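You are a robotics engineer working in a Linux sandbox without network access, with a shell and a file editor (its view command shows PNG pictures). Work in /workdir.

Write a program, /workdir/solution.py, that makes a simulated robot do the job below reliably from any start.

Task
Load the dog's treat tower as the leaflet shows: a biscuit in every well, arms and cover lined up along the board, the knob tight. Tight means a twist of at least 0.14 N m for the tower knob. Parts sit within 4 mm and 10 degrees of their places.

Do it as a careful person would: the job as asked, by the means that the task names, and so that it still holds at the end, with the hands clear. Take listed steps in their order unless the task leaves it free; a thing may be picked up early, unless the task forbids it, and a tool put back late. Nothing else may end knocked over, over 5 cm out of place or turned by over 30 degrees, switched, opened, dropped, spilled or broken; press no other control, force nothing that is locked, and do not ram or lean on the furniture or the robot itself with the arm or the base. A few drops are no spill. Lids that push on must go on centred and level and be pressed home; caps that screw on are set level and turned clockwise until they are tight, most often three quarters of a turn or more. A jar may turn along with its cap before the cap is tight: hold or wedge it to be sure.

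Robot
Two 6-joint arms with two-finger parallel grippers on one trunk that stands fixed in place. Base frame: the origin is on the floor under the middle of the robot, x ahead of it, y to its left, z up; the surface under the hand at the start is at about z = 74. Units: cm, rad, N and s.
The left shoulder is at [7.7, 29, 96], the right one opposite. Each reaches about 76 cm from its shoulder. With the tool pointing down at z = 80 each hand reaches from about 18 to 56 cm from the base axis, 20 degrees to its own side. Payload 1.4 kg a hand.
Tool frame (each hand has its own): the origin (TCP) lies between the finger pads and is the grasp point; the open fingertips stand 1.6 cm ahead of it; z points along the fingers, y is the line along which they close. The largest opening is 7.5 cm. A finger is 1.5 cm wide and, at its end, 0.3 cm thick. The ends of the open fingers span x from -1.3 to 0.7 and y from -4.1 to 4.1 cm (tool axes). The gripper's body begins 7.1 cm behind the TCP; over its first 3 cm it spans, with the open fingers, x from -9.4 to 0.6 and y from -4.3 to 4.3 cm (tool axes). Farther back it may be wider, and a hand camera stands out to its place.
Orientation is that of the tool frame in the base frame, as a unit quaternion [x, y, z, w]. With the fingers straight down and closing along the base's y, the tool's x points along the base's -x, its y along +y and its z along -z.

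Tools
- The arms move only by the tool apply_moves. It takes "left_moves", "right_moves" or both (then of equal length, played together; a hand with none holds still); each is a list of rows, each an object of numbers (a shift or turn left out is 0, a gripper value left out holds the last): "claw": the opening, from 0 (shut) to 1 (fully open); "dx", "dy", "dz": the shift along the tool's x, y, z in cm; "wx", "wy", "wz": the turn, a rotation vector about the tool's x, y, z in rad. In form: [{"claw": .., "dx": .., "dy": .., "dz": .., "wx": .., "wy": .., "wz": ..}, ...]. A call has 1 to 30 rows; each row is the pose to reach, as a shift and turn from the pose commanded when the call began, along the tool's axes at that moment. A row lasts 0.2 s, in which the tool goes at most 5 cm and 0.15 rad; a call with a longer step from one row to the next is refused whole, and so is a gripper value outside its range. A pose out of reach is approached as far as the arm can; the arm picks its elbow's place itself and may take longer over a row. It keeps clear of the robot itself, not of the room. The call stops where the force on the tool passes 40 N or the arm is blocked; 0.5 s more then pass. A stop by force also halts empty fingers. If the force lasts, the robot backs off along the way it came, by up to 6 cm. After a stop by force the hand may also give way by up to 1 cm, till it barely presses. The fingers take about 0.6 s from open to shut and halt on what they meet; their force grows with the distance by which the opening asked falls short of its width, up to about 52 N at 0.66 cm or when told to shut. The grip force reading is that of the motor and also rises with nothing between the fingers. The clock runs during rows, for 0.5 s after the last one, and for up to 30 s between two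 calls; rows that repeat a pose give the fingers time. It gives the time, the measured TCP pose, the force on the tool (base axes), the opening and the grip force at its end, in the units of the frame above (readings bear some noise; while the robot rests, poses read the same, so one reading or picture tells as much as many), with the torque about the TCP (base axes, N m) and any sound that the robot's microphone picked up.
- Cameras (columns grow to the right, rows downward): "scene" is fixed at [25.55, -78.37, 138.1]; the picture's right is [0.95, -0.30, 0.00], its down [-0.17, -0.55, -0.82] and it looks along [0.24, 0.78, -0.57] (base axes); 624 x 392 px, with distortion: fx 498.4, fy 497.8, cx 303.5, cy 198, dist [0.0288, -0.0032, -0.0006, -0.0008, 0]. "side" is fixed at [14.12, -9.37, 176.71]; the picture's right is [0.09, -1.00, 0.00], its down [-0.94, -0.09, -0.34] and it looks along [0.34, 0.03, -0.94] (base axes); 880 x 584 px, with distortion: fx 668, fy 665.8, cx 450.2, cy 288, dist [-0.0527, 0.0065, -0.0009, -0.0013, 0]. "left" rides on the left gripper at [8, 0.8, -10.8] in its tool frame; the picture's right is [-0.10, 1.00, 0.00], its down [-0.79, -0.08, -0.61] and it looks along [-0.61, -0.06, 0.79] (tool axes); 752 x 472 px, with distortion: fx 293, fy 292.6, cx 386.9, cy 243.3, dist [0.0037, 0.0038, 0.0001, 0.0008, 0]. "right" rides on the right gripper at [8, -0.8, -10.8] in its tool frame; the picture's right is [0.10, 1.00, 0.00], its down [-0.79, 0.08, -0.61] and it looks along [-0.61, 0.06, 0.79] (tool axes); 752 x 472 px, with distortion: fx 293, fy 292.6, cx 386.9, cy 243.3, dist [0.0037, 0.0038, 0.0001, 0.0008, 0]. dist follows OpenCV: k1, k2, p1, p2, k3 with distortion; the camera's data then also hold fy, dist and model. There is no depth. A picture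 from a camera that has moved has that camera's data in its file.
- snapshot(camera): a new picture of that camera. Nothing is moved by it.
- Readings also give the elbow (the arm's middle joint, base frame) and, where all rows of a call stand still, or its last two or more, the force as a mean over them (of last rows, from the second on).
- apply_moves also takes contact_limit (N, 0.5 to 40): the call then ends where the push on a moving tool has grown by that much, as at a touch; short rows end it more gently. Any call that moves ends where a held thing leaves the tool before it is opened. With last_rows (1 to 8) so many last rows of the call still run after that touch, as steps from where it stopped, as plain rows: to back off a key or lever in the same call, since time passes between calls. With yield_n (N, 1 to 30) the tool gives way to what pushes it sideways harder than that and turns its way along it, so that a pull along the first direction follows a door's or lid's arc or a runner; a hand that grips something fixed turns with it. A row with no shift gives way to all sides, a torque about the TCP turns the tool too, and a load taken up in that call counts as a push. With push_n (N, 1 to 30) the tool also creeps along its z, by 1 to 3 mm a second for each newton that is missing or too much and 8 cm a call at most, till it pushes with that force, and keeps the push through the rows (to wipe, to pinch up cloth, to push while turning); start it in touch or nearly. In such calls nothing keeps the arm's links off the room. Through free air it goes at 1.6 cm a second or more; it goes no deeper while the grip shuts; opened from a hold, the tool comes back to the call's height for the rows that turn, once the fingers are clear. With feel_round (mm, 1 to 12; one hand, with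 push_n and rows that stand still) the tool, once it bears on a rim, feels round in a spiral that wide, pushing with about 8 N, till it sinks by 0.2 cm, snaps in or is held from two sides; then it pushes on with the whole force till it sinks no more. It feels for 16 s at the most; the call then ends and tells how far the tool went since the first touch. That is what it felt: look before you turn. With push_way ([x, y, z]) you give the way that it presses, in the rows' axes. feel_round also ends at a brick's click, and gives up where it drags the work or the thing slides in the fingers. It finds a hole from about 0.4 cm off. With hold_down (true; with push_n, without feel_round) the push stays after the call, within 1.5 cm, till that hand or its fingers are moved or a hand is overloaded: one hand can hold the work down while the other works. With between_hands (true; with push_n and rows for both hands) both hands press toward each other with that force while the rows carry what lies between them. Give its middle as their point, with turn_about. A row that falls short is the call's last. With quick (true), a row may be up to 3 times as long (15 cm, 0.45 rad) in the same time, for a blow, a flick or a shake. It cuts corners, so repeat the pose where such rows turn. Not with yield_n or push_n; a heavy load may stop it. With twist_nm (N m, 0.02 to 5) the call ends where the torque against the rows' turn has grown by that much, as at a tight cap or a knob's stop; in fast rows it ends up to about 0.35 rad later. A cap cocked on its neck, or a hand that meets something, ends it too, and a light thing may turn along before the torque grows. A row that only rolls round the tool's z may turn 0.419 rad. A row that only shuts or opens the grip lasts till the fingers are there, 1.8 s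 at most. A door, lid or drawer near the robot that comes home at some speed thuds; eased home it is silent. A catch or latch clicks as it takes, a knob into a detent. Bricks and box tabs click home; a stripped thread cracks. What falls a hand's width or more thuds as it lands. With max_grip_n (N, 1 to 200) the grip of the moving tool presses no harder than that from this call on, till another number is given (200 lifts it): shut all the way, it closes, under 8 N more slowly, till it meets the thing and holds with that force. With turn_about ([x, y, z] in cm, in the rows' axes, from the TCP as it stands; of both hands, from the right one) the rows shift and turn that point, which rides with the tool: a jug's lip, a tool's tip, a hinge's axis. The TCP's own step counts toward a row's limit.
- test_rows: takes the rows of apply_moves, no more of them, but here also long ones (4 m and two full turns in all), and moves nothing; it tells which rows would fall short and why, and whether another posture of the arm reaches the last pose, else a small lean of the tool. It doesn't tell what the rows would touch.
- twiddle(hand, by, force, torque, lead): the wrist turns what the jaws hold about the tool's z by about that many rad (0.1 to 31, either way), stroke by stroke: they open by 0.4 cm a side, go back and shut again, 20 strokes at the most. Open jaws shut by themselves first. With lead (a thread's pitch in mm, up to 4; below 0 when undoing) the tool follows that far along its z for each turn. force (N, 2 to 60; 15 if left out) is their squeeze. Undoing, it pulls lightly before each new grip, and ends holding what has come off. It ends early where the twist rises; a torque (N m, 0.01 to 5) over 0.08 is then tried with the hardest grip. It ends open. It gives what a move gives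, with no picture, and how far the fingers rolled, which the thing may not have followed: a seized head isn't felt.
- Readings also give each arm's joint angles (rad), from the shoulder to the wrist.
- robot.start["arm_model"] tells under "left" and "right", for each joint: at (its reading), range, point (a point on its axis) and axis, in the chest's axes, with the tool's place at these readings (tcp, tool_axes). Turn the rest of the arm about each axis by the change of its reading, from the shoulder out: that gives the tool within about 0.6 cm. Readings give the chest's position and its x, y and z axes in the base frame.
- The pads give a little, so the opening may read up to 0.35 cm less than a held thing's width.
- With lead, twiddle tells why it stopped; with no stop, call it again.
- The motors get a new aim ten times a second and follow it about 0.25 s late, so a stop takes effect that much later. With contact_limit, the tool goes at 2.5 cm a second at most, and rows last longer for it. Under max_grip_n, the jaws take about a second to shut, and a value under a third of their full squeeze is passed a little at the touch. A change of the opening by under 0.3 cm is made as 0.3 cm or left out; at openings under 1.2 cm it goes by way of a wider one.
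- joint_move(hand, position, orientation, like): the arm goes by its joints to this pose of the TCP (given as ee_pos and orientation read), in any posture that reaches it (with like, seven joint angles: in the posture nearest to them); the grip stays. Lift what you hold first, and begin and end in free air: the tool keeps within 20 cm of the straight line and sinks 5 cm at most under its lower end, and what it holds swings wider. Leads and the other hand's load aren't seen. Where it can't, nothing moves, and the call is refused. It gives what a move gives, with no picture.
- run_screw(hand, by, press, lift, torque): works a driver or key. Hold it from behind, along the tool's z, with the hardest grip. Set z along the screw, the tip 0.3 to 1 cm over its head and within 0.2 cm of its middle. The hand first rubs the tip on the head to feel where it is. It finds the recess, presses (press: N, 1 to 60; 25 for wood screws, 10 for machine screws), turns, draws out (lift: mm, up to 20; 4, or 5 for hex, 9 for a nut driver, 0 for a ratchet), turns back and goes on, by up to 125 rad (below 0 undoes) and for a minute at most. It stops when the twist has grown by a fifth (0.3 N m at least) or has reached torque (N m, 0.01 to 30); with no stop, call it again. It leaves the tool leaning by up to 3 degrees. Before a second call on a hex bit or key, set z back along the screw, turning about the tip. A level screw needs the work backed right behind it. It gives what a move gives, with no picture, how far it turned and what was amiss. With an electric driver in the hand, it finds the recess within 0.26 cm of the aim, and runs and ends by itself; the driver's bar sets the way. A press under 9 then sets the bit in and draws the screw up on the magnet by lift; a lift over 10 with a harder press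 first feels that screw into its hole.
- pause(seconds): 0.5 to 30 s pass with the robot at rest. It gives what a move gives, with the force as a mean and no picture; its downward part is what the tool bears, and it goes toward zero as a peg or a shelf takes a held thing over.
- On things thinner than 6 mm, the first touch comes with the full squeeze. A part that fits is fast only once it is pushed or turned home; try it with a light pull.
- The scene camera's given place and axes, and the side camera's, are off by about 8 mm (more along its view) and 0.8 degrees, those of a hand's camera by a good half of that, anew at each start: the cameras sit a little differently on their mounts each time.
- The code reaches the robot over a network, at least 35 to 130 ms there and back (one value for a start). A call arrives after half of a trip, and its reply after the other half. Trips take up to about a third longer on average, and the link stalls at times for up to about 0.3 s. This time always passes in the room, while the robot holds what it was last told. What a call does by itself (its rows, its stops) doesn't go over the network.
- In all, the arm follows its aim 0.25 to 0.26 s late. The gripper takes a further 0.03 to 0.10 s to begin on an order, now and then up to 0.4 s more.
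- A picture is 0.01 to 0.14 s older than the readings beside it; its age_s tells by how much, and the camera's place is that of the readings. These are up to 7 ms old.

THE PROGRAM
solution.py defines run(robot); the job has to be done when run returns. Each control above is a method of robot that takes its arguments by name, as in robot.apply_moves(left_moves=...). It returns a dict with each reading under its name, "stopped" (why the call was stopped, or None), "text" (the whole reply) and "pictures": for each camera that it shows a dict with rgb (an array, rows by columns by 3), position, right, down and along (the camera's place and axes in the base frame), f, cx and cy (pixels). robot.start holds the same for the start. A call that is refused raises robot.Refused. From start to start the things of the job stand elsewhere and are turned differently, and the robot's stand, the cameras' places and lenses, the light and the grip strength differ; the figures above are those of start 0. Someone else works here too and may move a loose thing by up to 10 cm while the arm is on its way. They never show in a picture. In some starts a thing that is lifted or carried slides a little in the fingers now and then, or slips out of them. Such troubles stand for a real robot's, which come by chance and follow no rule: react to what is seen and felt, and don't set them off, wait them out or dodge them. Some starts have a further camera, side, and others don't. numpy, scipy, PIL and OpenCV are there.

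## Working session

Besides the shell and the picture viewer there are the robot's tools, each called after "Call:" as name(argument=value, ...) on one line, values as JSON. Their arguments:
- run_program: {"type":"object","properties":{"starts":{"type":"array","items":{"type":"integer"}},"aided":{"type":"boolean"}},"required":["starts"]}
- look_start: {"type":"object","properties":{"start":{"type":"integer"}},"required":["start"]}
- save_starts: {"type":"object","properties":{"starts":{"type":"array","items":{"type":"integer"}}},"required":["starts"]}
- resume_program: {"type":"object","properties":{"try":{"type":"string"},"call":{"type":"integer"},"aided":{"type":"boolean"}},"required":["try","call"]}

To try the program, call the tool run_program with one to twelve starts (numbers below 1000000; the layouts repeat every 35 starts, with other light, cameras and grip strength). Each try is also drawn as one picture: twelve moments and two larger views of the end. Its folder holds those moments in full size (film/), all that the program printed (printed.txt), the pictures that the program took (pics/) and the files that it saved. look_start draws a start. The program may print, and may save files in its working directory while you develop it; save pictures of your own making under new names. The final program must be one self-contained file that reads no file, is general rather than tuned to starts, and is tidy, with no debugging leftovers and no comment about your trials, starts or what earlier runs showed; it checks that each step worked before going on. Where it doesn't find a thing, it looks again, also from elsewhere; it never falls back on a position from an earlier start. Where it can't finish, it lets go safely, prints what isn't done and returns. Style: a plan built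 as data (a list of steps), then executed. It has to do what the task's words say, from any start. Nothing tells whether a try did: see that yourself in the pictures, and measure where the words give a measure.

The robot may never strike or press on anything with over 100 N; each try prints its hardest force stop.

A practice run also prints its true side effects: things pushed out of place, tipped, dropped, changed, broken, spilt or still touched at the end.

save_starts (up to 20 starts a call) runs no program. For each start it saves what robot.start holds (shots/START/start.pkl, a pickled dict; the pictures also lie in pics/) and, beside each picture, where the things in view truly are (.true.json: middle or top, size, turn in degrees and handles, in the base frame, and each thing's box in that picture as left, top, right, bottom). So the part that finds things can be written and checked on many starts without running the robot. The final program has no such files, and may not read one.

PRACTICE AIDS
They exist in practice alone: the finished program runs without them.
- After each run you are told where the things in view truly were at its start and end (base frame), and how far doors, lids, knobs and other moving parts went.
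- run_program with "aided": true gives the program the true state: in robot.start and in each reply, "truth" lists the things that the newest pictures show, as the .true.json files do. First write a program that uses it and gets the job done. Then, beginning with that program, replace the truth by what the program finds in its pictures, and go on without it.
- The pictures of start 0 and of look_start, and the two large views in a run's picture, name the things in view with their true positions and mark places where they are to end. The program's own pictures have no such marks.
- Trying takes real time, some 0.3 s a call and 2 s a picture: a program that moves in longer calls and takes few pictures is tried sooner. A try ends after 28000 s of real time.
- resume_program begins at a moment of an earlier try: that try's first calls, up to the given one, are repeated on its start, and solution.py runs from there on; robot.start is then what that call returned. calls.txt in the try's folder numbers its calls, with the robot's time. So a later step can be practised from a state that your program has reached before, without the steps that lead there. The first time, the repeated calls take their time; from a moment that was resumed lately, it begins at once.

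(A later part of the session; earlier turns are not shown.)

```bash
cd /workdir && ls && wc -l src/*.py && cat src/h_skills.py
```

```text
__pycache__
build.sh
dev
pics
runs
shots
solution.py
src
src_old10
src_old3
src_old4
src_old5
src_old6
src_old7
src_old8
src_old9
start0
   84 src/a_head.py
  154 src/b_shapes.py
  288 src/c_vision.py
   77 src/d_arm.py
  255 src/e_hand.py
  296 src/f_scene.py
  248 src/g_plan.py
  446 src/h_skills.py
   48 src/z_main.py
 1896 total
# ---------------------------------------------------------------- getting about
UNDER_PALM = 8.3
MOST_TURNS = 10
TIGHT = 0.5  # N m as read, well above what the joints' friction adds to the reading
NUDGES = (0.05, 0.2, -0.1, 0.05, 0.33, -0.23)  # where to try for a hole, as a picture may misjudge its distance


def within_reach(hand, T):
    """The pose, moved toward the shoulder or away from it as far as the arm needs."""
    inward = -heading(hand.outward(T[:3, 3]))
    nearby = (shifted(T, inward * d) for d in sorted(np.arange(-8, 9, 0.5), key=abs))
    return next((near for near in nearby if hand.room(near) > 0.02), T)


def above(hand, T, height):
    return within_reach(hand, shifted(T, UP * max(0.0, height)))


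def rise(hand, height):
    hand.move(above(hand, hand.tool.pose, height), free=False)


def fly(hand, target, gap=None):
    """Up to the height for carrying, across, and down to a pose. Only empty fingers move, and only once they are up."""
    gap = None if hand.held else gap
    hand.forget()
    if hand.adrift or gap is not None and hand.tool.place[2] < HIGH - 1:
        rise(hand, HIGH - hand.tool.place[2])
    if hand.adrift:
        hand.synchronise()
    start = hand.tool.pose
    corners = [start, above(hand, start, HIGH - start[2, 3]), above(hand, target, HIGH - target[2, 3]), target]
    legs = [eased(a, b) for a, b in zip(corners, corners[1:]) if length(twist(a, b)) > 0.05]
    hand.follow([T for leg in legs for T in leg] or [target], gap)


def park(hand):
    if length(hand.tool.place - station(hand, PARK)[:3, 3]) > 3:
        fly(hand, station(hand, PARK))


def travel(scene, hand, target, gap=None):
    """Flies a hand to a pose, once the other has made room."""
    for other in scene.hands:
        if other is not hand:
            park(other)
    fly(hand, target, gap)


def check(scene, hand, fixed, *others):
    """Looks with a hand, and makes sure that a thing still is where the plan took it to be."""
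    was = fixed.pose
    scene.look(hand, fixed, *others)
    if length(twist(fixed.pose, was) * (1, 1, 1, 0, 0, 10 * fixed.shape.long)) > 1.3:
        raise Trouble(f"the {fixed.name} has been moved")


def confirm(scene, hand, *things):
    """Makes sure that things are on the tower, by a look from where the hand is or else from other places."""
    for place in LOOKOUTS[1:3]:
        try:
            return scene.look(hand, scene.board, *things)
        except Trouble:
            travel(scene, hand, station(hand, place), place[5])
    scene.look(hand, scene.board, *things)


def tour(scene, hand):
    """Takes a picture from each of a hand's lookouts."""
    shots = []
    for place in LOOKOUTS:
        travel(scene, hand, station(hand, place), place[5])
        shots.append(Shot(hand, hand.picture()))
    return shots


def survey(scene):
    """Looks the table over with both hands."""
    if not scene.calibrate([shot for hand in scene.hands for shot in tour(scene, hand)]):
        for hand in scene.hands:
            hand.adjust(np.zeros(9))
        raise Trouble("the pictures don't agree")


def find_missing(scene):
    """Looks the table over again with each free hand, till all things are found."""
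    shots = []
    for hand in scene.hands:
        missing = [thing for thing in scene.things if not thing.known]
        if missing and not hand.held:
            shots += tour(scene, hand)
            scene.refine(shots)
            scene.locate(missing, shots)


# ---------------------------------------------------------------- handling
def take(scene, thing, hand, grip, yaw, gap):
    """Picks a thing up from where it lies."""
    yaw += yaw_of(thing.pose)
    thing.face(yaw)
    travel(scene, hand, above(hand, thing.pose @ grip, 6.0), gap)
    if thing.kind == "biscuit":
        hand.rehearse(WIDTHS[thing.kind])
        hand.grip(gap)
    check(scene, hand, thing)
    hand.move(shifted(thing.pose @ grip, 0.2 * UP), free=False, pace=2.0)
    check(scene, hand, thing)
    hand.settle(thing.pose @ grip, across=0.15, height=0.15)
    if length(twist(hand.tool.pose, thing.pose @ grip)[:3]) > 0.5:
        thing.known = False
        raise Trouble(f"the fingers don't get around the {thing.name}")
    if thing.kind == "biscuit":
        hand.grip_lightly(WIDTHS[thing.kind])
    else:
        hand.grip(WIDTHS[thing.kind] - 1.0)
    if not (-0.22 < hand.gap - WIDTHS[thing.kind] < 0.3 and hand.squeeze > 0.6):
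        thing.known = False
        hand.grip(gap)
        raise Trouble(f"the fingers missed the {thing.name}")
    centre = carry(inverse(hand.tool.pose), thing.place) * (1, 0, 1)
    thing.lay(flat(*carry(hand.tool.pose, centre), yaw_of(hand.tool.pose) + np.pi), hand.tool)
    hand.held = thing
    rise(hand, 4.0)


def drag(scene, part):
    """Hooks a part with shut fingertips, and draws it nearer."""
    pull = best_pull(scene, part)
    if pull is None:
        raise Trouble(f"no hand reaches the {part.name}")
    hand, local = pull.hand, inverse(part.pose) @ pull.first
    travel(scene, hand, above(hand, pull.first, 6.0), 0.0)
    check(scene, hand, part)
    hand.move(shifted(part.pose @ local, 1.6 * UP), pace=2.0)
    check(scene, hand, part)
    first = part.pose @ local
    hand.settle(shifted(first, 1.6 * UP), across=0.4, angle=0.04)
    hand.move(first, free=False)
    hand.move(shifted(first, pull.shift), free=False, pace=1.5)
    part.lay(pull.outcome())
    rise(hand, 8.0)
    scene.look(hand, part)


def fetch(scene, thing, goal):
    """Gets a thing into a hand that can bring it to a goal, if need be by way of another place on the table."""
    for _ in range(6):
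        if not thing.known:
            raise Trouble(f"the {thing.name} is nowhere to be seen")
        hand = next((hand for hand in scene.hands if hand.held is thing), None)
        if hand and goal.best(scene, hand, thing, inverse(thing.local))[0] < np.inf:
            return hand
        if hand:
            set_down(scene, hand, free_spots(scene, thing, goal))
        elif thing.shape.long and best_carry(scene, thing, None)[1] is None:
            drag(scene, thing)
        elif way := best_carry(scene, thing, goal)[1] or best_carry(scene, thing, free_spots(scene, thing, goal))[1]:
            take(scene, thing, *way)
        else:
            break
    raise Trouble(f"no hand can bring the {thing.name} to its place")


def hand_for(hand, T):
    """The tool's pose that puts the held thing at a pose."""
    return T @ inverse(hand.held.local)


def hover(scene, hand, goal, aside=0.0):
    """Carries the held thing to above a goal, or beside that; returns the pose that it is to have, in the goal's frame."""
    _, local = goal.best(scene, hand, hand.held, inverse(hand.held.local))
    if local is None:
        raise Trouble(f"the {hand.side} hand doesn't reach a place for the {hand.held.name}")
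    over = hand_for(hand, goal.pose(local))
    poses = [above(hand, over @ pose((0, y, 0)), goal.lift + 2.5) for y in (aside, -aside)]
    travel(scene, hand, min(poses, key=lambda T: strain(hand, T) + crowding(hand, T, hand.gap, []) + T[0, 3]))
    return local


def steer(scene, hand, goal, local, lift, across):
    """Corrects and looks in turn, till the held thing is seen so high above its pose at a goal."""
    angle = 0.012 if hand.held.shape.long else 0.025
    for _ in range(5):
        if length(twist(hand.held.pose, goal.pose(local, lift))[:3]) > 0.6:
            hand.move(hand_for(hand, goal.pose(local, lift)), pace=2.0)
        hand.settle(goal.pose(local, lift), across=0.8 * across, angle=angle, body=hand.held)
        check(scene, hand, scene.board, hand.held)
        miss = twist(hand.held.pose, goal.pose(local, lift))
        if length(miss[:2]) < 1.5 * across and length(miss[3:5]) < 1.7 * angle and abs(miss[2]) < 0.35:
            return
    if length(miss[:2]) > 0.35:
        raise Trouble(f"the {hand.held.name} doesn't come to rest over its place")


def bring(scene, hand, goal, across):
    """Brings the held thing exactly above its goal; returns the pose that it is to have there.

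    A long part hides what lies under it, so the first look is taken from the side.
    """
    local = hover(scene, hand, goal, 9.0 * hand.held.shape.long)
    check(scene, hand, scene.board, goal.body, hand.held)
    if hand.held.shape.long:
        hand.move(within_reach(hand, hand_for(hand, goal.pose(local, goal.lift + 1.5))), pace=2.0)
        check(scene, hand, scene.board, hand.held)
    steer(scene, hand, goal, local, goal.lift, across)
    return local


def pecks(scene, hand, goal, rim, depth):
    """Dips the held thing onto a rim that its hole has to take in, and rubs it there; yields after each try."""
    for ahead in NUDGES:
        steer(scene, hand, goal, rim @ pose((ahead, 0, 0)), 0.45, 0.09)
        hand.dip(hand.held.place[2] - goal.pose(rim)[2, 3] + depth, sway=0.7)
        yield
        hand.dip(-1.5)


def sits(scene, hand, goal, local, depth, lean=0.07):
    """Looks whether the held thing is centred, leans by no more than so much, and is so deep below a pose."""
    check(scene, hand, scene.board, hand.held)
    miss = twist(goal.pose(local), hand.held.pose)
    return length(miss[:2]) < (0.75 if hand.held.shape.long else 0.28) and length(miss[3:5]) < lean and miss[2] < -depth


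def let_go(hand, T, parent):
    thing, hand.held = hand.held, None
    thing.lay(T, parent)
    hand.grip(openings(thing)[1])


def set_down(scene, hand, spots):
    """Lays the held thing on the table."""
    T = hover(scene, hand, spots)
    scene.look(hand)
    hand.move(hand_for(hand, shifted(T, 0.3 * UP)), free=False, pace=2.0)
    hand.settle(T, across=0.5, height=0.15, angle=0.04, body=hand.held)
    let_go(hand, flat(*hand.held.place[:2], TABLE, yaw_of(hand.held.pose)), None)
    rise(hand, 4.0)


def free_hands(scene, keep=True):
    """Opens fingers that are shut on the tower, and lays down what a hand holds, unless it is seen and to be kept."""
    for hand in scene.hands:
        thing = hand.held
        if thing is None:
            if hand.squeeze > 0.6 and hand.gap > 1:
                hand.grip(min(hand.gap + 2, FULL_GAP))
        elif not thing.known and hand.squeeze < 0.4:
            hand.lose()
        elif not (thing.known and keep):
            thing.local = thing.local if thing.known else thing.laid
            set_down(scene, hand, free_spots(scene, thing))
            thing.known = False


# ---------------------------------------------------------------- the steps
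def slide_down(scene, hand, goal, local):
    """Gets the held part over the post's shoulder, and lowers it along the post to a pose."""
    part, rim = hand.held, shifted(local, UP * (POST_H - local[2, 3]))
    if not any(sits(scene, hand, goal, rim, 0.3) for _ in pecks(scene, hand, goal, rim, 0.9)):
        raise Trouble(f"the {part.name} doesn't go onto the post")
    for _ in range(5):
        left = part.place[2] - goal.pose(local)[2, 3]
        if left > 0.4:
            hand.move(hand_for(hand, goal.pose(local, max(left - 3.0, -0.5))), free=False, pace=1.2)
    if not sits(scene, hand, goal, local, -0.9):
        raise Trouble(f"the {part.name} sticks on the post")


def thread(scene, name):
    """Slides an arm or the cover down the post."""
    part = scene.parts[name]
    seat = scene.top()
    release = max(seat, STUD_TOP - UNDER_PALM)
    goal = Goal(scene.board, STUD_TOP + 1.0 - release,
                [(0.5 * abs(wrap(yaw, np.pi)), flat(0, 0, release, yaw)) for yaw in TURNS])
    hand = scene.hands[0]
    if part.parent is not scene.board:
        hand = fetch(scene, part, goal)
        local = bring(scene, hand, goal, 0.14)
        slide_down(scene, hand, goal, local)
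        let_go(hand, goal.pose(local, seat - release), scene.board)
        rise(hand, goal.lift)
    confirm(scene, hand, part)


def come_down(scene, sweep, layers):
    """Brings the fingers down beside the parts on the post, after a look at them from above."""
    hand, turns = sweep.hand, [askew(part) for part in layers]
    over = above(hand, sweep.entry(), scene.top() + 3.0 - sweep.height)
    if length(twist(hand.tool.pose, over)) > 1.5 or abs(hand.gap - sweep.gap) > 0.5:
        travel(scene, hand, over, sweep.gap)
        check(scene, hand, scene.board, *layers)
        if max(abs(wrap(askew(part) - was, np.pi)) for part, was in zip(layers, turns)) > 0.12:
            raise Trouble("the parts on the post have turned")
    hand.move(sweep.entry(), pace=2.0)
    hand.settle(sweep.entry(), across=0.4, height=0.3, angle=0.04)
    return hand


def push_round(scene, part):
    """Swivels a part on the post with shut fingers till it is roughly in line."""
    sweep = best_sweep(scene, max(part.local[2, 3], BOARD_H + 0.9), askew(part), part)
    if sweep is None:
        raise Trouble(f"no hand can swivel the {part.name}")
    hand = come_down(scene, sweep, [part])
    hand.follow(sweep.path(), free=False)
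    part.local = part.local @ flat(0, 0, 0, sweep.end - sweep.start)
    hand.move(shifted(sweep.pose(sweep.end - 0.15 * sweep.way), 5.0 * UP), free=False)
    confirm(scene, hand, *scene.stack())


def gather(scene, sweep, layers):
    """Shuts the fingers around the ends of several parts at once, and brings them in line."""
    hand = come_down(scene, sweep, layers)
    hand.move(sweep.pose(sweep.start), free=False, pace=1.5)
    hand.grip(CAGE)
    hand.follow(sweep.path(), free=False)
    for part in layers:
        part.local = part.local @ flat(0, 0, 0, -askew(part))
    scene.look(hand, scene.board)
    hand.settle(sweep.pose(sweep.end), across=0.08, height=0.3, angle=0.04)
    hand.grip(2 * END_R - 0.15)
    hand.grip(FULL_GAP)
    hand.move(above(hand, sweep.pose(sweep.end, END_R), sum(part.shape.height for part in layers) + 1.8), free=False)
    confirm(scene, hand, *scene.stack())


def line_up(scene, within):
    """Swivels the parts on the post till they all lie along the board, within so many degrees."""
    stack = scene.stack()
    for allowed in np.radians(within + np.array([0, 0, 0, 0, 0.5, 1, 1.5, 2])):
        turns = np.array([askew(part) for part in stack])
        if np.abs(turns).max() < allowed:
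            return
        lowest = int(np.argmax(np.abs(turns) >= allowed))
        layers = stack[max(0, lowest - (abs(turns[lowest]) > 0.09)):]
        if sweep := best_gather(scene, layers):
            gather(scene, sweep, layers)
        else:
            push_round(scene, stack[np.abs(turns).argmax()])
    raise Trouble("the parts on the post don't stay in line")


def well(arm, end):
    return Goal(arm, 1.5, [(0.0, flat(end * WELL_AT, 0, ARM_H, yaw)) for yaw in TURNS])


def next_biscuit(scene, goal, other):
    """The biscuit in the hand, or else the one that suits a well best as against the other well."""
    loose = [b for b in scene.biscuits if b.held] or [b for b in scene.biscuits if b.known and b.parent is None]
    if not loose:
        raise Trouble("no biscuit is to be seen")
    return min(loose, key=lambda b: min(best_carry(scene, b, goal)[0], 50) - min(best_carry(scene, b, other)[0], 12))


def fill(scene, name, end):
    """Lays a biscuit into the middle of one of an arm's wells."""
    arm, hand = scene.parts[name], scene.hands[0]
    biscuit = scene.in_well(arm, end)
    if biscuit is None:
        goal = well(arm, end)
        biscuit = next_biscuit(scene, goal, well(arm, -end))
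        hand = fetch(scene, biscuit, goal)
        local = bring(scene, hand, goal, 0.25)
        steer(scene, hand, goal, local, 0.0, 0.1)
        let_go(hand, goal.pose(local, -WELL_DEPTH), arm)
        rise(hand, 5.0)
    try:
        confirm(scene, hand, biscuit)
    except Trouble:
        if scene.board.known:
            biscuit.lose()
        raise


def set_knob(scene):
    """Sets the knob level on the stud, where it sinks in by some millimetres, and stays so with the fingers open."""
    knob = scene.parts["knob"]
    if knob.parent is scene.board:
        return
    goal = Goal(scene.board, 0.5, [(0.0, flat(0, 0, STUD_TOP, yaw)) for yaw in TURNS])
    hand = fetch(scene, knob, goal)
    local = hover(scene, hand, goal)
    check(scene, hand, scene.board, knob)
    steer(scene, hand, goal, local, 1.0, 0.25)
    for _ in pecks(scene, hand, goal, local, 0.5):
        if sits(scene, hand, goal, local, 0.0, lean=0.04):
            seated = knob.pose
            hand.grip(openings(knob)[1])
            knob.lay(seated, hand.tool)
            if sits(scene, hand, goal, local, 0.0):
                let_go(hand, goal.pose(local, -0.2), scene.board)
                rise(hand, 4.0)
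                return
            hand.grip(WIDTHS["knob"] - 1.0)
    raise Trouble("the knob doesn't sink onto the stud")


def turn_knob(scene, stroke):
    """Grips the knob and makes one stroke, in small steps if it is near the cover; says whether it is tight."""
    hand, knob = stroke.hand, stroke.knob
    check(scene, hand, scene.board, knob)
    hand.settle(stroke.pose(0), across=0.15, height=0.2)
    hand.grip(WIDTHS["knob"] - 1.0)
    if abs(hand.gap - WIDTHS["knob"]) > 0.3:
        raise Trouble("the fingers missed the knob")
    left = knob.local[2, 3] - scene.top()
    ends = np.linspace(0, stroke.arc, int(stroke.arc / (0.055 if left < 0.3 else 0.3)) + 2)
    for start, end in zip(ends, ends[1:]):
        hand.follow(stroke.path(start, end), free=False)
        if tight := hand.torque[2] > TIGHT:
            break
    hand.grip(openings(knob)[0])
    if tight and left > 0.45:
        raise Trouble("the knob jams above the cover")
    return tight


def tighten(scene):
    """Screws the knob down stroke by stroke, and makes sure that the parts haven't turned along."""
    _, stroke = best_stroke(scene)
    if stroke is None:
        raise Trouble("no hand can turn the knob")
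    hand = stroke.hand
    travel(scene, hand, above(hand, stroke.pose(0), 4.0), openings(stroke.knob)[0])
    check(scene, hand, scene.board, stroke.knob)
    hand.move(stroke.pose(0), pace=2.0)
    for _ in range(int(MOST_TURNS * 2 * np.pi / stroke.arc)):
        if turn_knob(scene, stroke):
            break
        hand.follow(stroke.path(stroke.arc, 0))
    else:
        raise Trouble("the knob doesn't get tight")
    travel(scene, hand, station(hand, LOOKOUTS[1]))
    confirm(scene, hand, *scene.parts.values())
    if any(abs(askew(part)) > np.radians(5.0 if part.kind == "cover" else 2.5) for part in scene.stack()):
        line_up(scene, 1.5)
        raise Trouble("the parts had turned with the knob")


def withdraw(scene):
    """Lets go safely, and takes both hands clear."""
    free_hands(scene, keep=False)
    for hand in scene.hands:
        park(hand)
```

```bash
cd /workdir && cat src/a_head.py src/d_arm.py src/e_hand.py src/z_main.py
```

```text
"""Loads the dog's treat tower: arm, two biscuits (three times), cover, knob."""
from functools import lru_cache
from itertools import product

import cv2
import numpy as np
from scipy.optimize import least_squares
from scipy.spatial import ConvexHull
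from scipy.spatial.transform import Rotation

# ---------------------------------------------------------------- sizes (cm)
TABLE = 74.0
BOARD_L, BOARD_W, BOARD_H, BOARD_CORNER = 28.0, 17.0, 3.25, 2.25
POST_R, POST_H, STUD_R, STUD_TOP = 0.79, 11.65, 0.38, 12.9
END_R, WAIST, WELL_AT, WELL_R, WELL_DEPTH, HOLE_R = 2.91, 4.0, 6.8, 2.0, 1.8, 0.84
ARM_H, COVER_H = 2.4, 1.4
BISCUIT_R, BISCUIT_H = 1.48, 1.43
KNOB_R, KNOB_H = 1.95, 2.35
FULL_GAP = 7.5
UP = np.array([0.0, 0.0, 1.0])
TURNS = np.radians(np.arange(0, 360, 10))


# ---------------------------------------------------------------- poses
def turn(v):
    return cv2.Rodrigues(np.asarray(v, float))[0]


def turn_vector(R):
    return Rotation.from_matrix(R).as_rotvec()


def pose(p=(0, 0, 0), R=np.eye(3)):
    T = np.eye(4)
    T[:3, :3], T[:3, 3] = R, p
    return T


def flat(x, y, z, yaw=0.0):
    return pose((x, y, z), turn(UP * yaw))


def inverse(T):
    return pose(-T[:3, :3].T @ T[:3, 3], T[:3, :3].T)


def carry(T, points):
    return np.asarray(points, float) @ T[:3, :3].T + T[:3, 3]


def yaw_of(T):
    return np.arctan2(T[1, 0], T[0, 0])


def wrap(angle, period=2 * np.pi):
    return (angle + period / 2) % period - period / 2


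def heading(yaw):
    return np.array([np.cos(yaw), np.sin(yaw), 0.0])


def length(v):
    return float(np.linalg.norm(v))


def twist(T, target):
    """The shift and the turn, in base axes, that lead from one pose to another."""
    return np.r_[target[:3, 3] - T[:3, 3], turn_vector(target[:3, :3] @ T[:3, :3].T)]


def twisted(T, step):
    return pose(T[:3, 3] + step[:3], turn(step[3:]) @ T[:3, :3])


def shifted(T, shift):
    return pose(T[:3, 3] + shift, T[:3, :3])


def tool_pose(p, yaw, tilt):
    """Fingers down, closing level, and swung by tilt toward the heading yaw."""
    return pose(p, turn(UP * yaw) @ turn([0, -tilt, 0]) @ np.diag([-1.0, 1.0, -1.0]))


# ---------------------------------------------------------------- kinematics
def cross(a, b):
    return np.array([a[1] * b[2] - a[2] * b[1], a[2] * b[0] - a[0] * b[2], a[0] * b[1] - a[1] * b[0]])


def angle_about(axis, a, b):
    """The turn about an axis that leads from one direction to another."""
    return np.arctan2(axis @ cross(a, b), a @ b - (a @ axis) * (b @ axis))


class Chain:
    """The six moving joints of one arm: swing, shoulder, elbow, and the wrist's pitch, yaw and roll."""

    def __init__(self, start, side):
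        model = start["arm_model"][side]
        chest = pose(start["chest position"], np.array(start["chest axes"]).T)
        self.moving = [i for i, (low, high) in enumerate(model["range"]) if high > low]
        self.rest = np.array(model["at"])[self.moving]
        self.low, self.high = np.array(model["range"])[self.moving].T
        self.points = p = carry(chest, np.array(model["point"])[self.moving])
        axes = np.array(model["axis"])[self.moving] @ chest[:3, :3].T
        self.axes = a = axes / np.linalg.norm(axes, axis=1)[:, None]
        self.tool = chest @ pose(model["tcp"], Rotation.from_matrix(np.array(model["tool_axes"]).T).as_matrix())
        self.wrist = p[5] + a[5] * ((p[4] - p[5]) @ a[5])

    def links(self, q):
        """How each link has moved from its rest."""
        T, out = np.eye(4), []
        for point, axis, angle in zip(self.points, self.axes, q - self.rest):
            R = turn(axis * angle)
            T = T @ pose(point - R @ point, R)
            out.append(T)
        return np.array(out)

    def forward(self, q):
        return self.links(q)[-1] @ self.tool

    def joints(self, q):
        """The tool's pose, and each joint's place and axis."""
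        links = self.links(q)
        places = np.einsum("nij,nj->ni", links[:, :3, :3], self.points) + links[:, :3, 3]
        return links[-1] @ self.tool, places, np.einsum("nij,nj->ni", links[:, :3, :3], self.axes)

    def jacobian(self, q):
        T, places, axes = self.joints(q)
        return T, np.vstack([np.cross(axes, T[:3, 3] - places).T, axes.T])

    def solve(self, target):
        """The joint angles for a pose, elbow up; the arm stretches toward one that is too far."""
        p, a = self.points, self.axes
        motion = target @ inverse(self.tool)
        wrist = carry(motion, self.wrist)
        swing = angle_about(a[0], self.wrist - p[0], wrist - p[0])
        back = turn(-swing * a[0])
        wrist, R = back @ (wrist - p[0]) + p[0], back @ motion[:3, :3]
        along = R @ a[5]
        sideways = a[1] * np.sign(cross(a[4], a[5]) @ a[1])
        yaw = np.arcsin(np.clip(along @ sideways, -1, 1)) - np.arcsin(a[5] @ sideways)
        yawed = turn(a[4] * yaw)
        pitch = angle_about(a[1], yawed @ a[5], along)
        pitched = turn(a[1] * pitch)
        roll = angle_about(a[5], a[4], (pitched @ yawed).T @ R @ a[4])
        span = wrist - pitched @ (self.wrist - p[3]) - p[1]
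        upper, fore = p[2] - p[1], p[3] - p[2]
        bend = np.arccos(np.clip((span @ span - upper @ upper - fore @ fore) / (2 * length(upper) * length(fore)), -1, 1))
        elbow = bend - angle_about(a[1], upper, fore)
        shoulder = angle_about(a[1], upper + turn(a[1] * elbow) @ fore, span)
        return self.rest + [swing, shoulder, elbow, pitch - shoulder - elbow, yaw, roll]

    def room(self, q):
        """How far the joints are from their stops, and the elbow from being straight."""
        return min((q - self.low).min(), (self.high - q).min(), (q[2] - STRAIGHT) / 2)


STRAIGHT = 0.34


# ---------------------------------------------------------------- motion
# For each joint: stiffness (N cm/rad), half the band in which friction holds it, how far it sags,
# half its backlash, and the scatter of a small step (rad).
STIFFNESS = np.array([8000, 8000, 8000, 1000, 1000, 1000.0])
FRICTION = np.array([0.007, 0.027, 0.015, 0.017, 0.014, 0.014])
SAG = np.array([0, 0.006, 0.003, 0.0015, 0.001, 0])
BACKLASH = np.array([0.001, 0, 0, 0, 0.0025, 0.0015])
SCATTER = np.array([0.0012, 0.004, 0.005, 0.003, 0.0015, 0.0015])
LEAD = {1: FRICTION - SAG, -1: -FRICTION - SAG}  # how far the aim has to be ahead of a joint, either way
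LEAD_DOUBT = 0.5 * FRICTION + 0.004


class Trouble(Exception):
    """A step didn't go as planned."""


def between(a, b, shift=4.0, angle=0.12):
    """Poses on the straight way from a to b, no more than so far apart."""
    step = twist(a, b)
    n = max(1, int(np.ceil(max(length(step[:3]) / shift, length(step[3:]) / angle))))
    return [twisted(a, step * (i + 1) / n) for i in range(n)]


def eased(a, b, shift=4.0, angle=0.12):
    """The same way, slowing down toward its end."""
    step = twist(a, b)
    n = int(np.ceil(1.5 * max(length(step[:3]) / shift, length(step[3:]) / angle))) + 2
    t = (np.arange(n) + 1) / n
    return [twisted(a, step * k) for k in t * t * (3 - 2 * t)]


def gripper(tool, gap):
    """The two fingers and the palm."""
    fingers = [Body("finger", pose((0, s * gap / 2, 0)), FINGERS[s], "dark", tool) for s in (-1, 1)]
    return fingers + [Body("palm", pose(), PALM, None, tool)]


class Hand:
    """One arm: where its tool truly is, and moves that allow for its soft, sticking joints."""

    def __init__(self, robot, side):
        self.robot, self.side, self.sign = robot, side, 1 if side == "left" else -1
        self.chain = Chain(robot.start, side)
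        self.base = self.chain.points[0] * (1, 1, 0)
        self.errors, self.offset, self.shift, self.fix = np.zeros(9), np.zeros(6), np.zeros(3), np.zeros(6)
        self.lead = dict(LEAD)
        self.links = self.chain.rest
        self.held, self.mishaps = None, []
        self.tool = Body("tool", pose())
        self.mount = inverse(self.reading(robot.start)) @ camera_pose(robot.start["pictures"][side])
        self.camera = Body("camera", self.mount, parent=self.tool)
        self.cast = colour_cast(robot.start["pictures"][side]["rgb"])
        self.read(robot.start)
        self.home, self.aim, self.adrift = self.motors, self.chain.forward(self.motors), True

    def reading(self, reply):
        return pose(reply[self.side + "_ee_pos"], Rotation.from_quat(reply[self.side + "_orientation"]).as_matrix())

    def read(self, reply):
        """Takes over the readings; the tool's place refines the coarse joint angles."""
        q = np.array(reply[self.side + "_joint angles"])[self.chain.moving]
        T, J = self.chain.jacobian(q)
        weighed = J.T * np.repeat([1 / 0.02, 1 / 0.0015], 3) ** 2
        self.motors = q + np.linalg.solve(weighed @ J + np.eye(6) / 0.0008 ** 2, weighed @ twist(T, self.reading(reply)))
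        self.links = np.clip(self.links, self.motors - BACKLASH, self.motors + BACKLASH)
        self.gap, self.squeeze = reply[self.side + "_finger_gap"], reply[self.side + "_grip_force"]
        self.torque = reply[self.side + "_wrist_torque"]
        self.tool.local = twisted(self.modelled(), self.fix)

    def adjust(self, errors):
        """Sets the joints' offsets and a shift. Those of the wrist leave the tool's place at the start as it was read."""
        self.errors, self.offset = errors, errors[:6]
        turned = self.chain.forward(self.home + self.offset * (0, 0, 0, 1, 1, 1))
        self.shift = twist(turned, self.chain.forward(self.home))[:3] + errors[6:]
        self.forget()

    def forget(self):
        """Drops the correction from the last picture, which holds only nearby."""
        self.fix = np.zeros(6)
        self.tool.local = self.modelled()

    def modelled(self, links=None):
        return shifted(self.chain.forward((self.links if links is None else links) + self.offset), self.shift)

    def angles(self, T):
        return self.chain.solve(shifted(twisted(T, -self.fix), -self.shift)) - self.offset

    def room(self, T):
        return self.chain.room(self.angles(T))

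    def reach(self, T):
        """The room to expect at a pose. At full stretch the shift adds no reach, and takes only half as much away."""
        out = heading(self.outward(T[:3, 3]))
        gain = self.shift @ out
        return self.chain.room(self.chain.solve(shifted(T, out * max(gain, gain / 2) - self.shift)) - self.offset)

    def outward(self, p):
        return np.arctan2(p[1] - self.base[1], p[0] - self.base[0])

    def picture(self):
        return dict(self.robot.snapshot(camera=self.side)["pictures"][self.side], cast=self.cast)

    def bend(self, q, force=(0, 0, 0)):
        """How far the aim must lead the joints to bear what is held, and to push with a force."""
        T, J = self.chain.jacobian(q)
        wrench = np.r_[force, 0, 0, 0.0]
        if self.held:
            lift = UP * self.held.shape.weight
            wrench += np.r_[lift, cross(T[:3, :3] @ self.held.local[:3, 3], lift)]
        return J.T @ wrench / STIFFNESS

    def centred(self, q):
        """The aim at which friction holds the motors at q most surely."""
        return q + (self.lead[1] + self.lead[-1]) / 2 + self.bend(q)

    def synchronise(self):
        """In free air, makes the commanded pose known again by commanding the present one."""
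        aim = self.chain.forward(self.centred(self.motors))
        reply = self.robot.joint_move(hand=self.side, position=aim[:3, 3].tolist(),
                                      orientation=Rotation.from_matrix(aim[:3, :3]).as_quat().tolist())
        self.aim, self.adrift = aim, False
        self.read(reply)

    def send(self, aims, gap=None):
        """Commands joint angles, a row each, and with them an opening."""
        rows, last = [], self.aim
        for q in aims:
            T = self.chain.forward(np.clip(q, self.chain.low, self.chain.high))
            rows += between(last, T, 4.8, 0.14)
            last = T
        for first in range(0, len(rows), 30):
            moves = []
            for T in rows[first:first + 30]:
                step = inverse(self.aim) @ T
                numbers = np.r_[step[:3, 3], turn_vector(step[:3, :3])].tolist()
                moves.append(dict(zip(("dx", "dy", "dz", "wx", "wy", "wz"), numbers)))
                if gap is not None:
                    moves[-1]["claw"] = gap / FULL_GAP
            if not self.command(moves, T):
                raise Trouble(f"the {self.side} hand fell short")

    def command(self, moves, aim):
        """Plays rows that end at an aim; says whether that was within reach."""
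        reply = self.robot.apply_moves(**{self.side + "_moves": moves})
        self.aim = self.reading(reply) if reply["stopped"] else aim
        self.read(reply)
        if self.held and "left the tool" in (reply["stopped"] or ""):
            self.lose()
        if short := "out of reach" in reply["text"]:
            self.aim, self.adrift = self.chain.forward(self.centred(self.motors)), True
        if reply["stopped"]:
            raise Trouble(reply["stopped"])
        return not short

    def lose(self):
        self.held.lose()
        self.held = None

    def aims(self, path, force=(0, 0, 0)):
        """Aims that lead each joint along a path by its friction and its backlash."""
        trail, slack, out = self.links, self.motors - self.links, []
        for q in path:
            trail = np.clip(trail, q - 0.002, q + 0.002)
            way = np.where(np.abs(q - trail) > 0.001, np.sign(q - trail), 0)
            slack = np.where(way, way * BACKLASH, slack)
            lead = (self.lead[1] * (1 + way) + self.lead[-1] * (1 - way)) / 2
            out.append(q + slack + lead + self.bend(q, force))
        return out, way, q + slack

    def run(self, path, gap=None, free=True):
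        """Follows a path of joint angles; in free air, learns each joint's lead from where it stops."""
        before = self.motors
        aims, way, motors = self.aims(path)
        aims += [aims[-1], self.centred(motors)]
        self.links = path[-1]
        self.send(aims, gap)
        if free and not self.adrift:
            short = np.clip(motors - self.motors, -0.012, 0.012)
            rate = np.where(np.abs(motors - before) > 0.015, 0.4, 0.15)
            for s in (1, -1):
                lead = self.lead[s] + short * rate * np.where(way == s, 1, 0.3 * np.abs(way))
                self.lead[s] = np.clip(lead, LEAD[s] - LEAD_DOUBT, LEAD[s] + LEAD_DOUBT)

    def follow(self, poses, gap=None, free=True):
        path = [self.angles(T) for T in poses]
        if min(self.chain.room(q) for q in path) < min(-0.04, self.chain.room(self.links) - 0.02):
            raise Trouble(f"the {self.side} hand doesn't reach that far")
        self.run(path, gap, free)

    def move(self, target, free=True, pace=4.0):
        self.follow(eased(self.tool.pose, target, pace), free=free)

    def settle(self, target, across=0.1, height=0.2, angle=0.025, body=None, tries=6):
        """Small steps, by the joints that make them best, till the tool or what it holds is at a pose."""
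        body = body or self.tool
        allowed = np.array([across, across, height, angle, angle, 1.5 * angle])
        for attempt in range(tries + 1):
            miss = twist(body.pose, target) / allowed
            if max(length(miss[:2]), abs(miss[2]), length(miss[3:5]), abs(miss[5])) < 1:
                return True
            if attempt < tries:
                T, J = self.chain.jacobian(self.links + self.offset)
                J[:3] += np.cross(J[3:].T, body.place - self.tool.place).T
                self.run([self.links + surest_step(J / allowed[:, None], miss)] * 2)
        return False

    def dip(self, depth, sway=0.0):
        """Goes down, or up, by the shoulder alone, which presses only lightly; then sways to both sides."""
        J = self.chain.jacobian(self.links + self.offset)[1]
        steps = [(0.0, k * depth) for k in np.linspace(0.15, 1, 7)]
        steps += [(sway * np.sin(phase), depth) for phase in np.linspace(0, 2 * np.pi, 23 if sway else 1)]
        path = [self.links + (aside / length(J[:3, 0]), -down / J[2, 1], 0, 0, 0, 0) for aside, down in steps]
        aims = self.aims(path, -UP * (depth > 0))[0]
        self.links = path[-1]
        self.send(aims)

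    def grip(self, gap):
        """Opens or shuts the fingers where they are."""
        for _ in range(3):
            before = self.gap
            self.command([{"claw": gap / FULL_GAP}], self.aim)
            if abs(self.gap - gap) < 0.15 or abs(self.gap - before) < 0.05:
                break

    def grip_lightly(self, width):
        """Holds a brittle thing with a few newtons.

        Asked for much less than the thing's width, the gripper may squeeze fully. So it is asked for a change
        of about 0.25 cm; it makes that as 0.3 cm, which ends just inside the width.
        """
        self.grip(width + 0.16)
        self.grip(width - 0.05)

    def rehearse(self, width):
        """Tries the light grip in free air. Where the gripper leaves its last step out, a full shut resets it."""
        for _ in range(5):
            self.grip_lightly(width)
            if self.gap < width:
                break
            self.grip(0.0)


def surest_step(J, miss):
    """The joint steps that leave the least miss, counting the scatter of each joint that is moved."""
    best, least = None, np.inf
    for choice in range(1, 64):
        moved = (choice >> np.arange(6)) & 1 > 0
        step = np.zeros(6)
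        step[moved] = np.linalg.solve(J[:, moved].T @ J[:, moved] + 100 * np.eye(moved.sum()), J[:, moved].T @ miss)
        left = length(miss - J @ step) ** 2 + ((J * SCATTER)[:, moved] ** 2).sum()
        if left < least and np.abs(step[moved]).min() > 0.0012:
            best, least = step, left
    return np.zeros(6) if best is None else best


# ---------------------------------------------------------------- the plan
PLAN = [
    ("look the table over", survey),
    ("blue arm onto the post", thread, "blue arm"),
    ("blue arm in line", line_up, 3.0),
    ("first biscuit into the blue arm", fill, "blue arm", 1),
    ("second biscuit into the blue arm", fill, "blue arm", -1),
    ("yellow arm onto the post", thread, "yellow arm"),
    ("yellow arm in line", line_up, 3.0),
    ("first biscuit into the yellow arm", fill, "yellow arm", 1),
    ("second biscuit into the yellow arm", fill, "yellow arm", -1),
    ("green arm onto the post", thread, "green arm"),
    ("green arm in line", line_up, 3.0),
    ("first biscuit into the green arm", fill, "green arm", 1),
    ("second biscuit into the green arm", fill, "green arm", -1),
    ("cover onto the post", thread, "cover"),
    ("arms and cover in line", line_up, 1.5),
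    ("knob onto the stud", set_knob),
    ("knob tight", tighten),
]
ATTEMPTS = 6


def attempt(scene, title, step, *details):
    """Carries out a step; after trouble it sorts itself out and begins the step again, in another way if it can."""
    for _ in range(ATTEMPTS):
        try:
            if step not in (survey, withdraw):
                free_hands(scene)
                find_missing(scene)
            step(scene, *details)
            return True
        except (Trouble, scene.robot.Refused) as trouble:
            print(f"{title}: {trouble}")
            for hand in scene.hands:
                hand.mishaps.append(hand.tool.pose)
                hand.adrift |= not hand.held  # a stop changes the idle hand's command as well
    return False


def run(robot):
    scene = Scene(robot)
    steps = list(PLAN)
    while steps and attempt(scene, *steps[0]):
        steps.pop(0)
    if not attempt(scene, "hands clear", withdraw):
        steps.append(("hands clear",))
    print("Not done: " + ", ".join(step[0] for step in steps) if steps else "The treat tower is loaded.")
```

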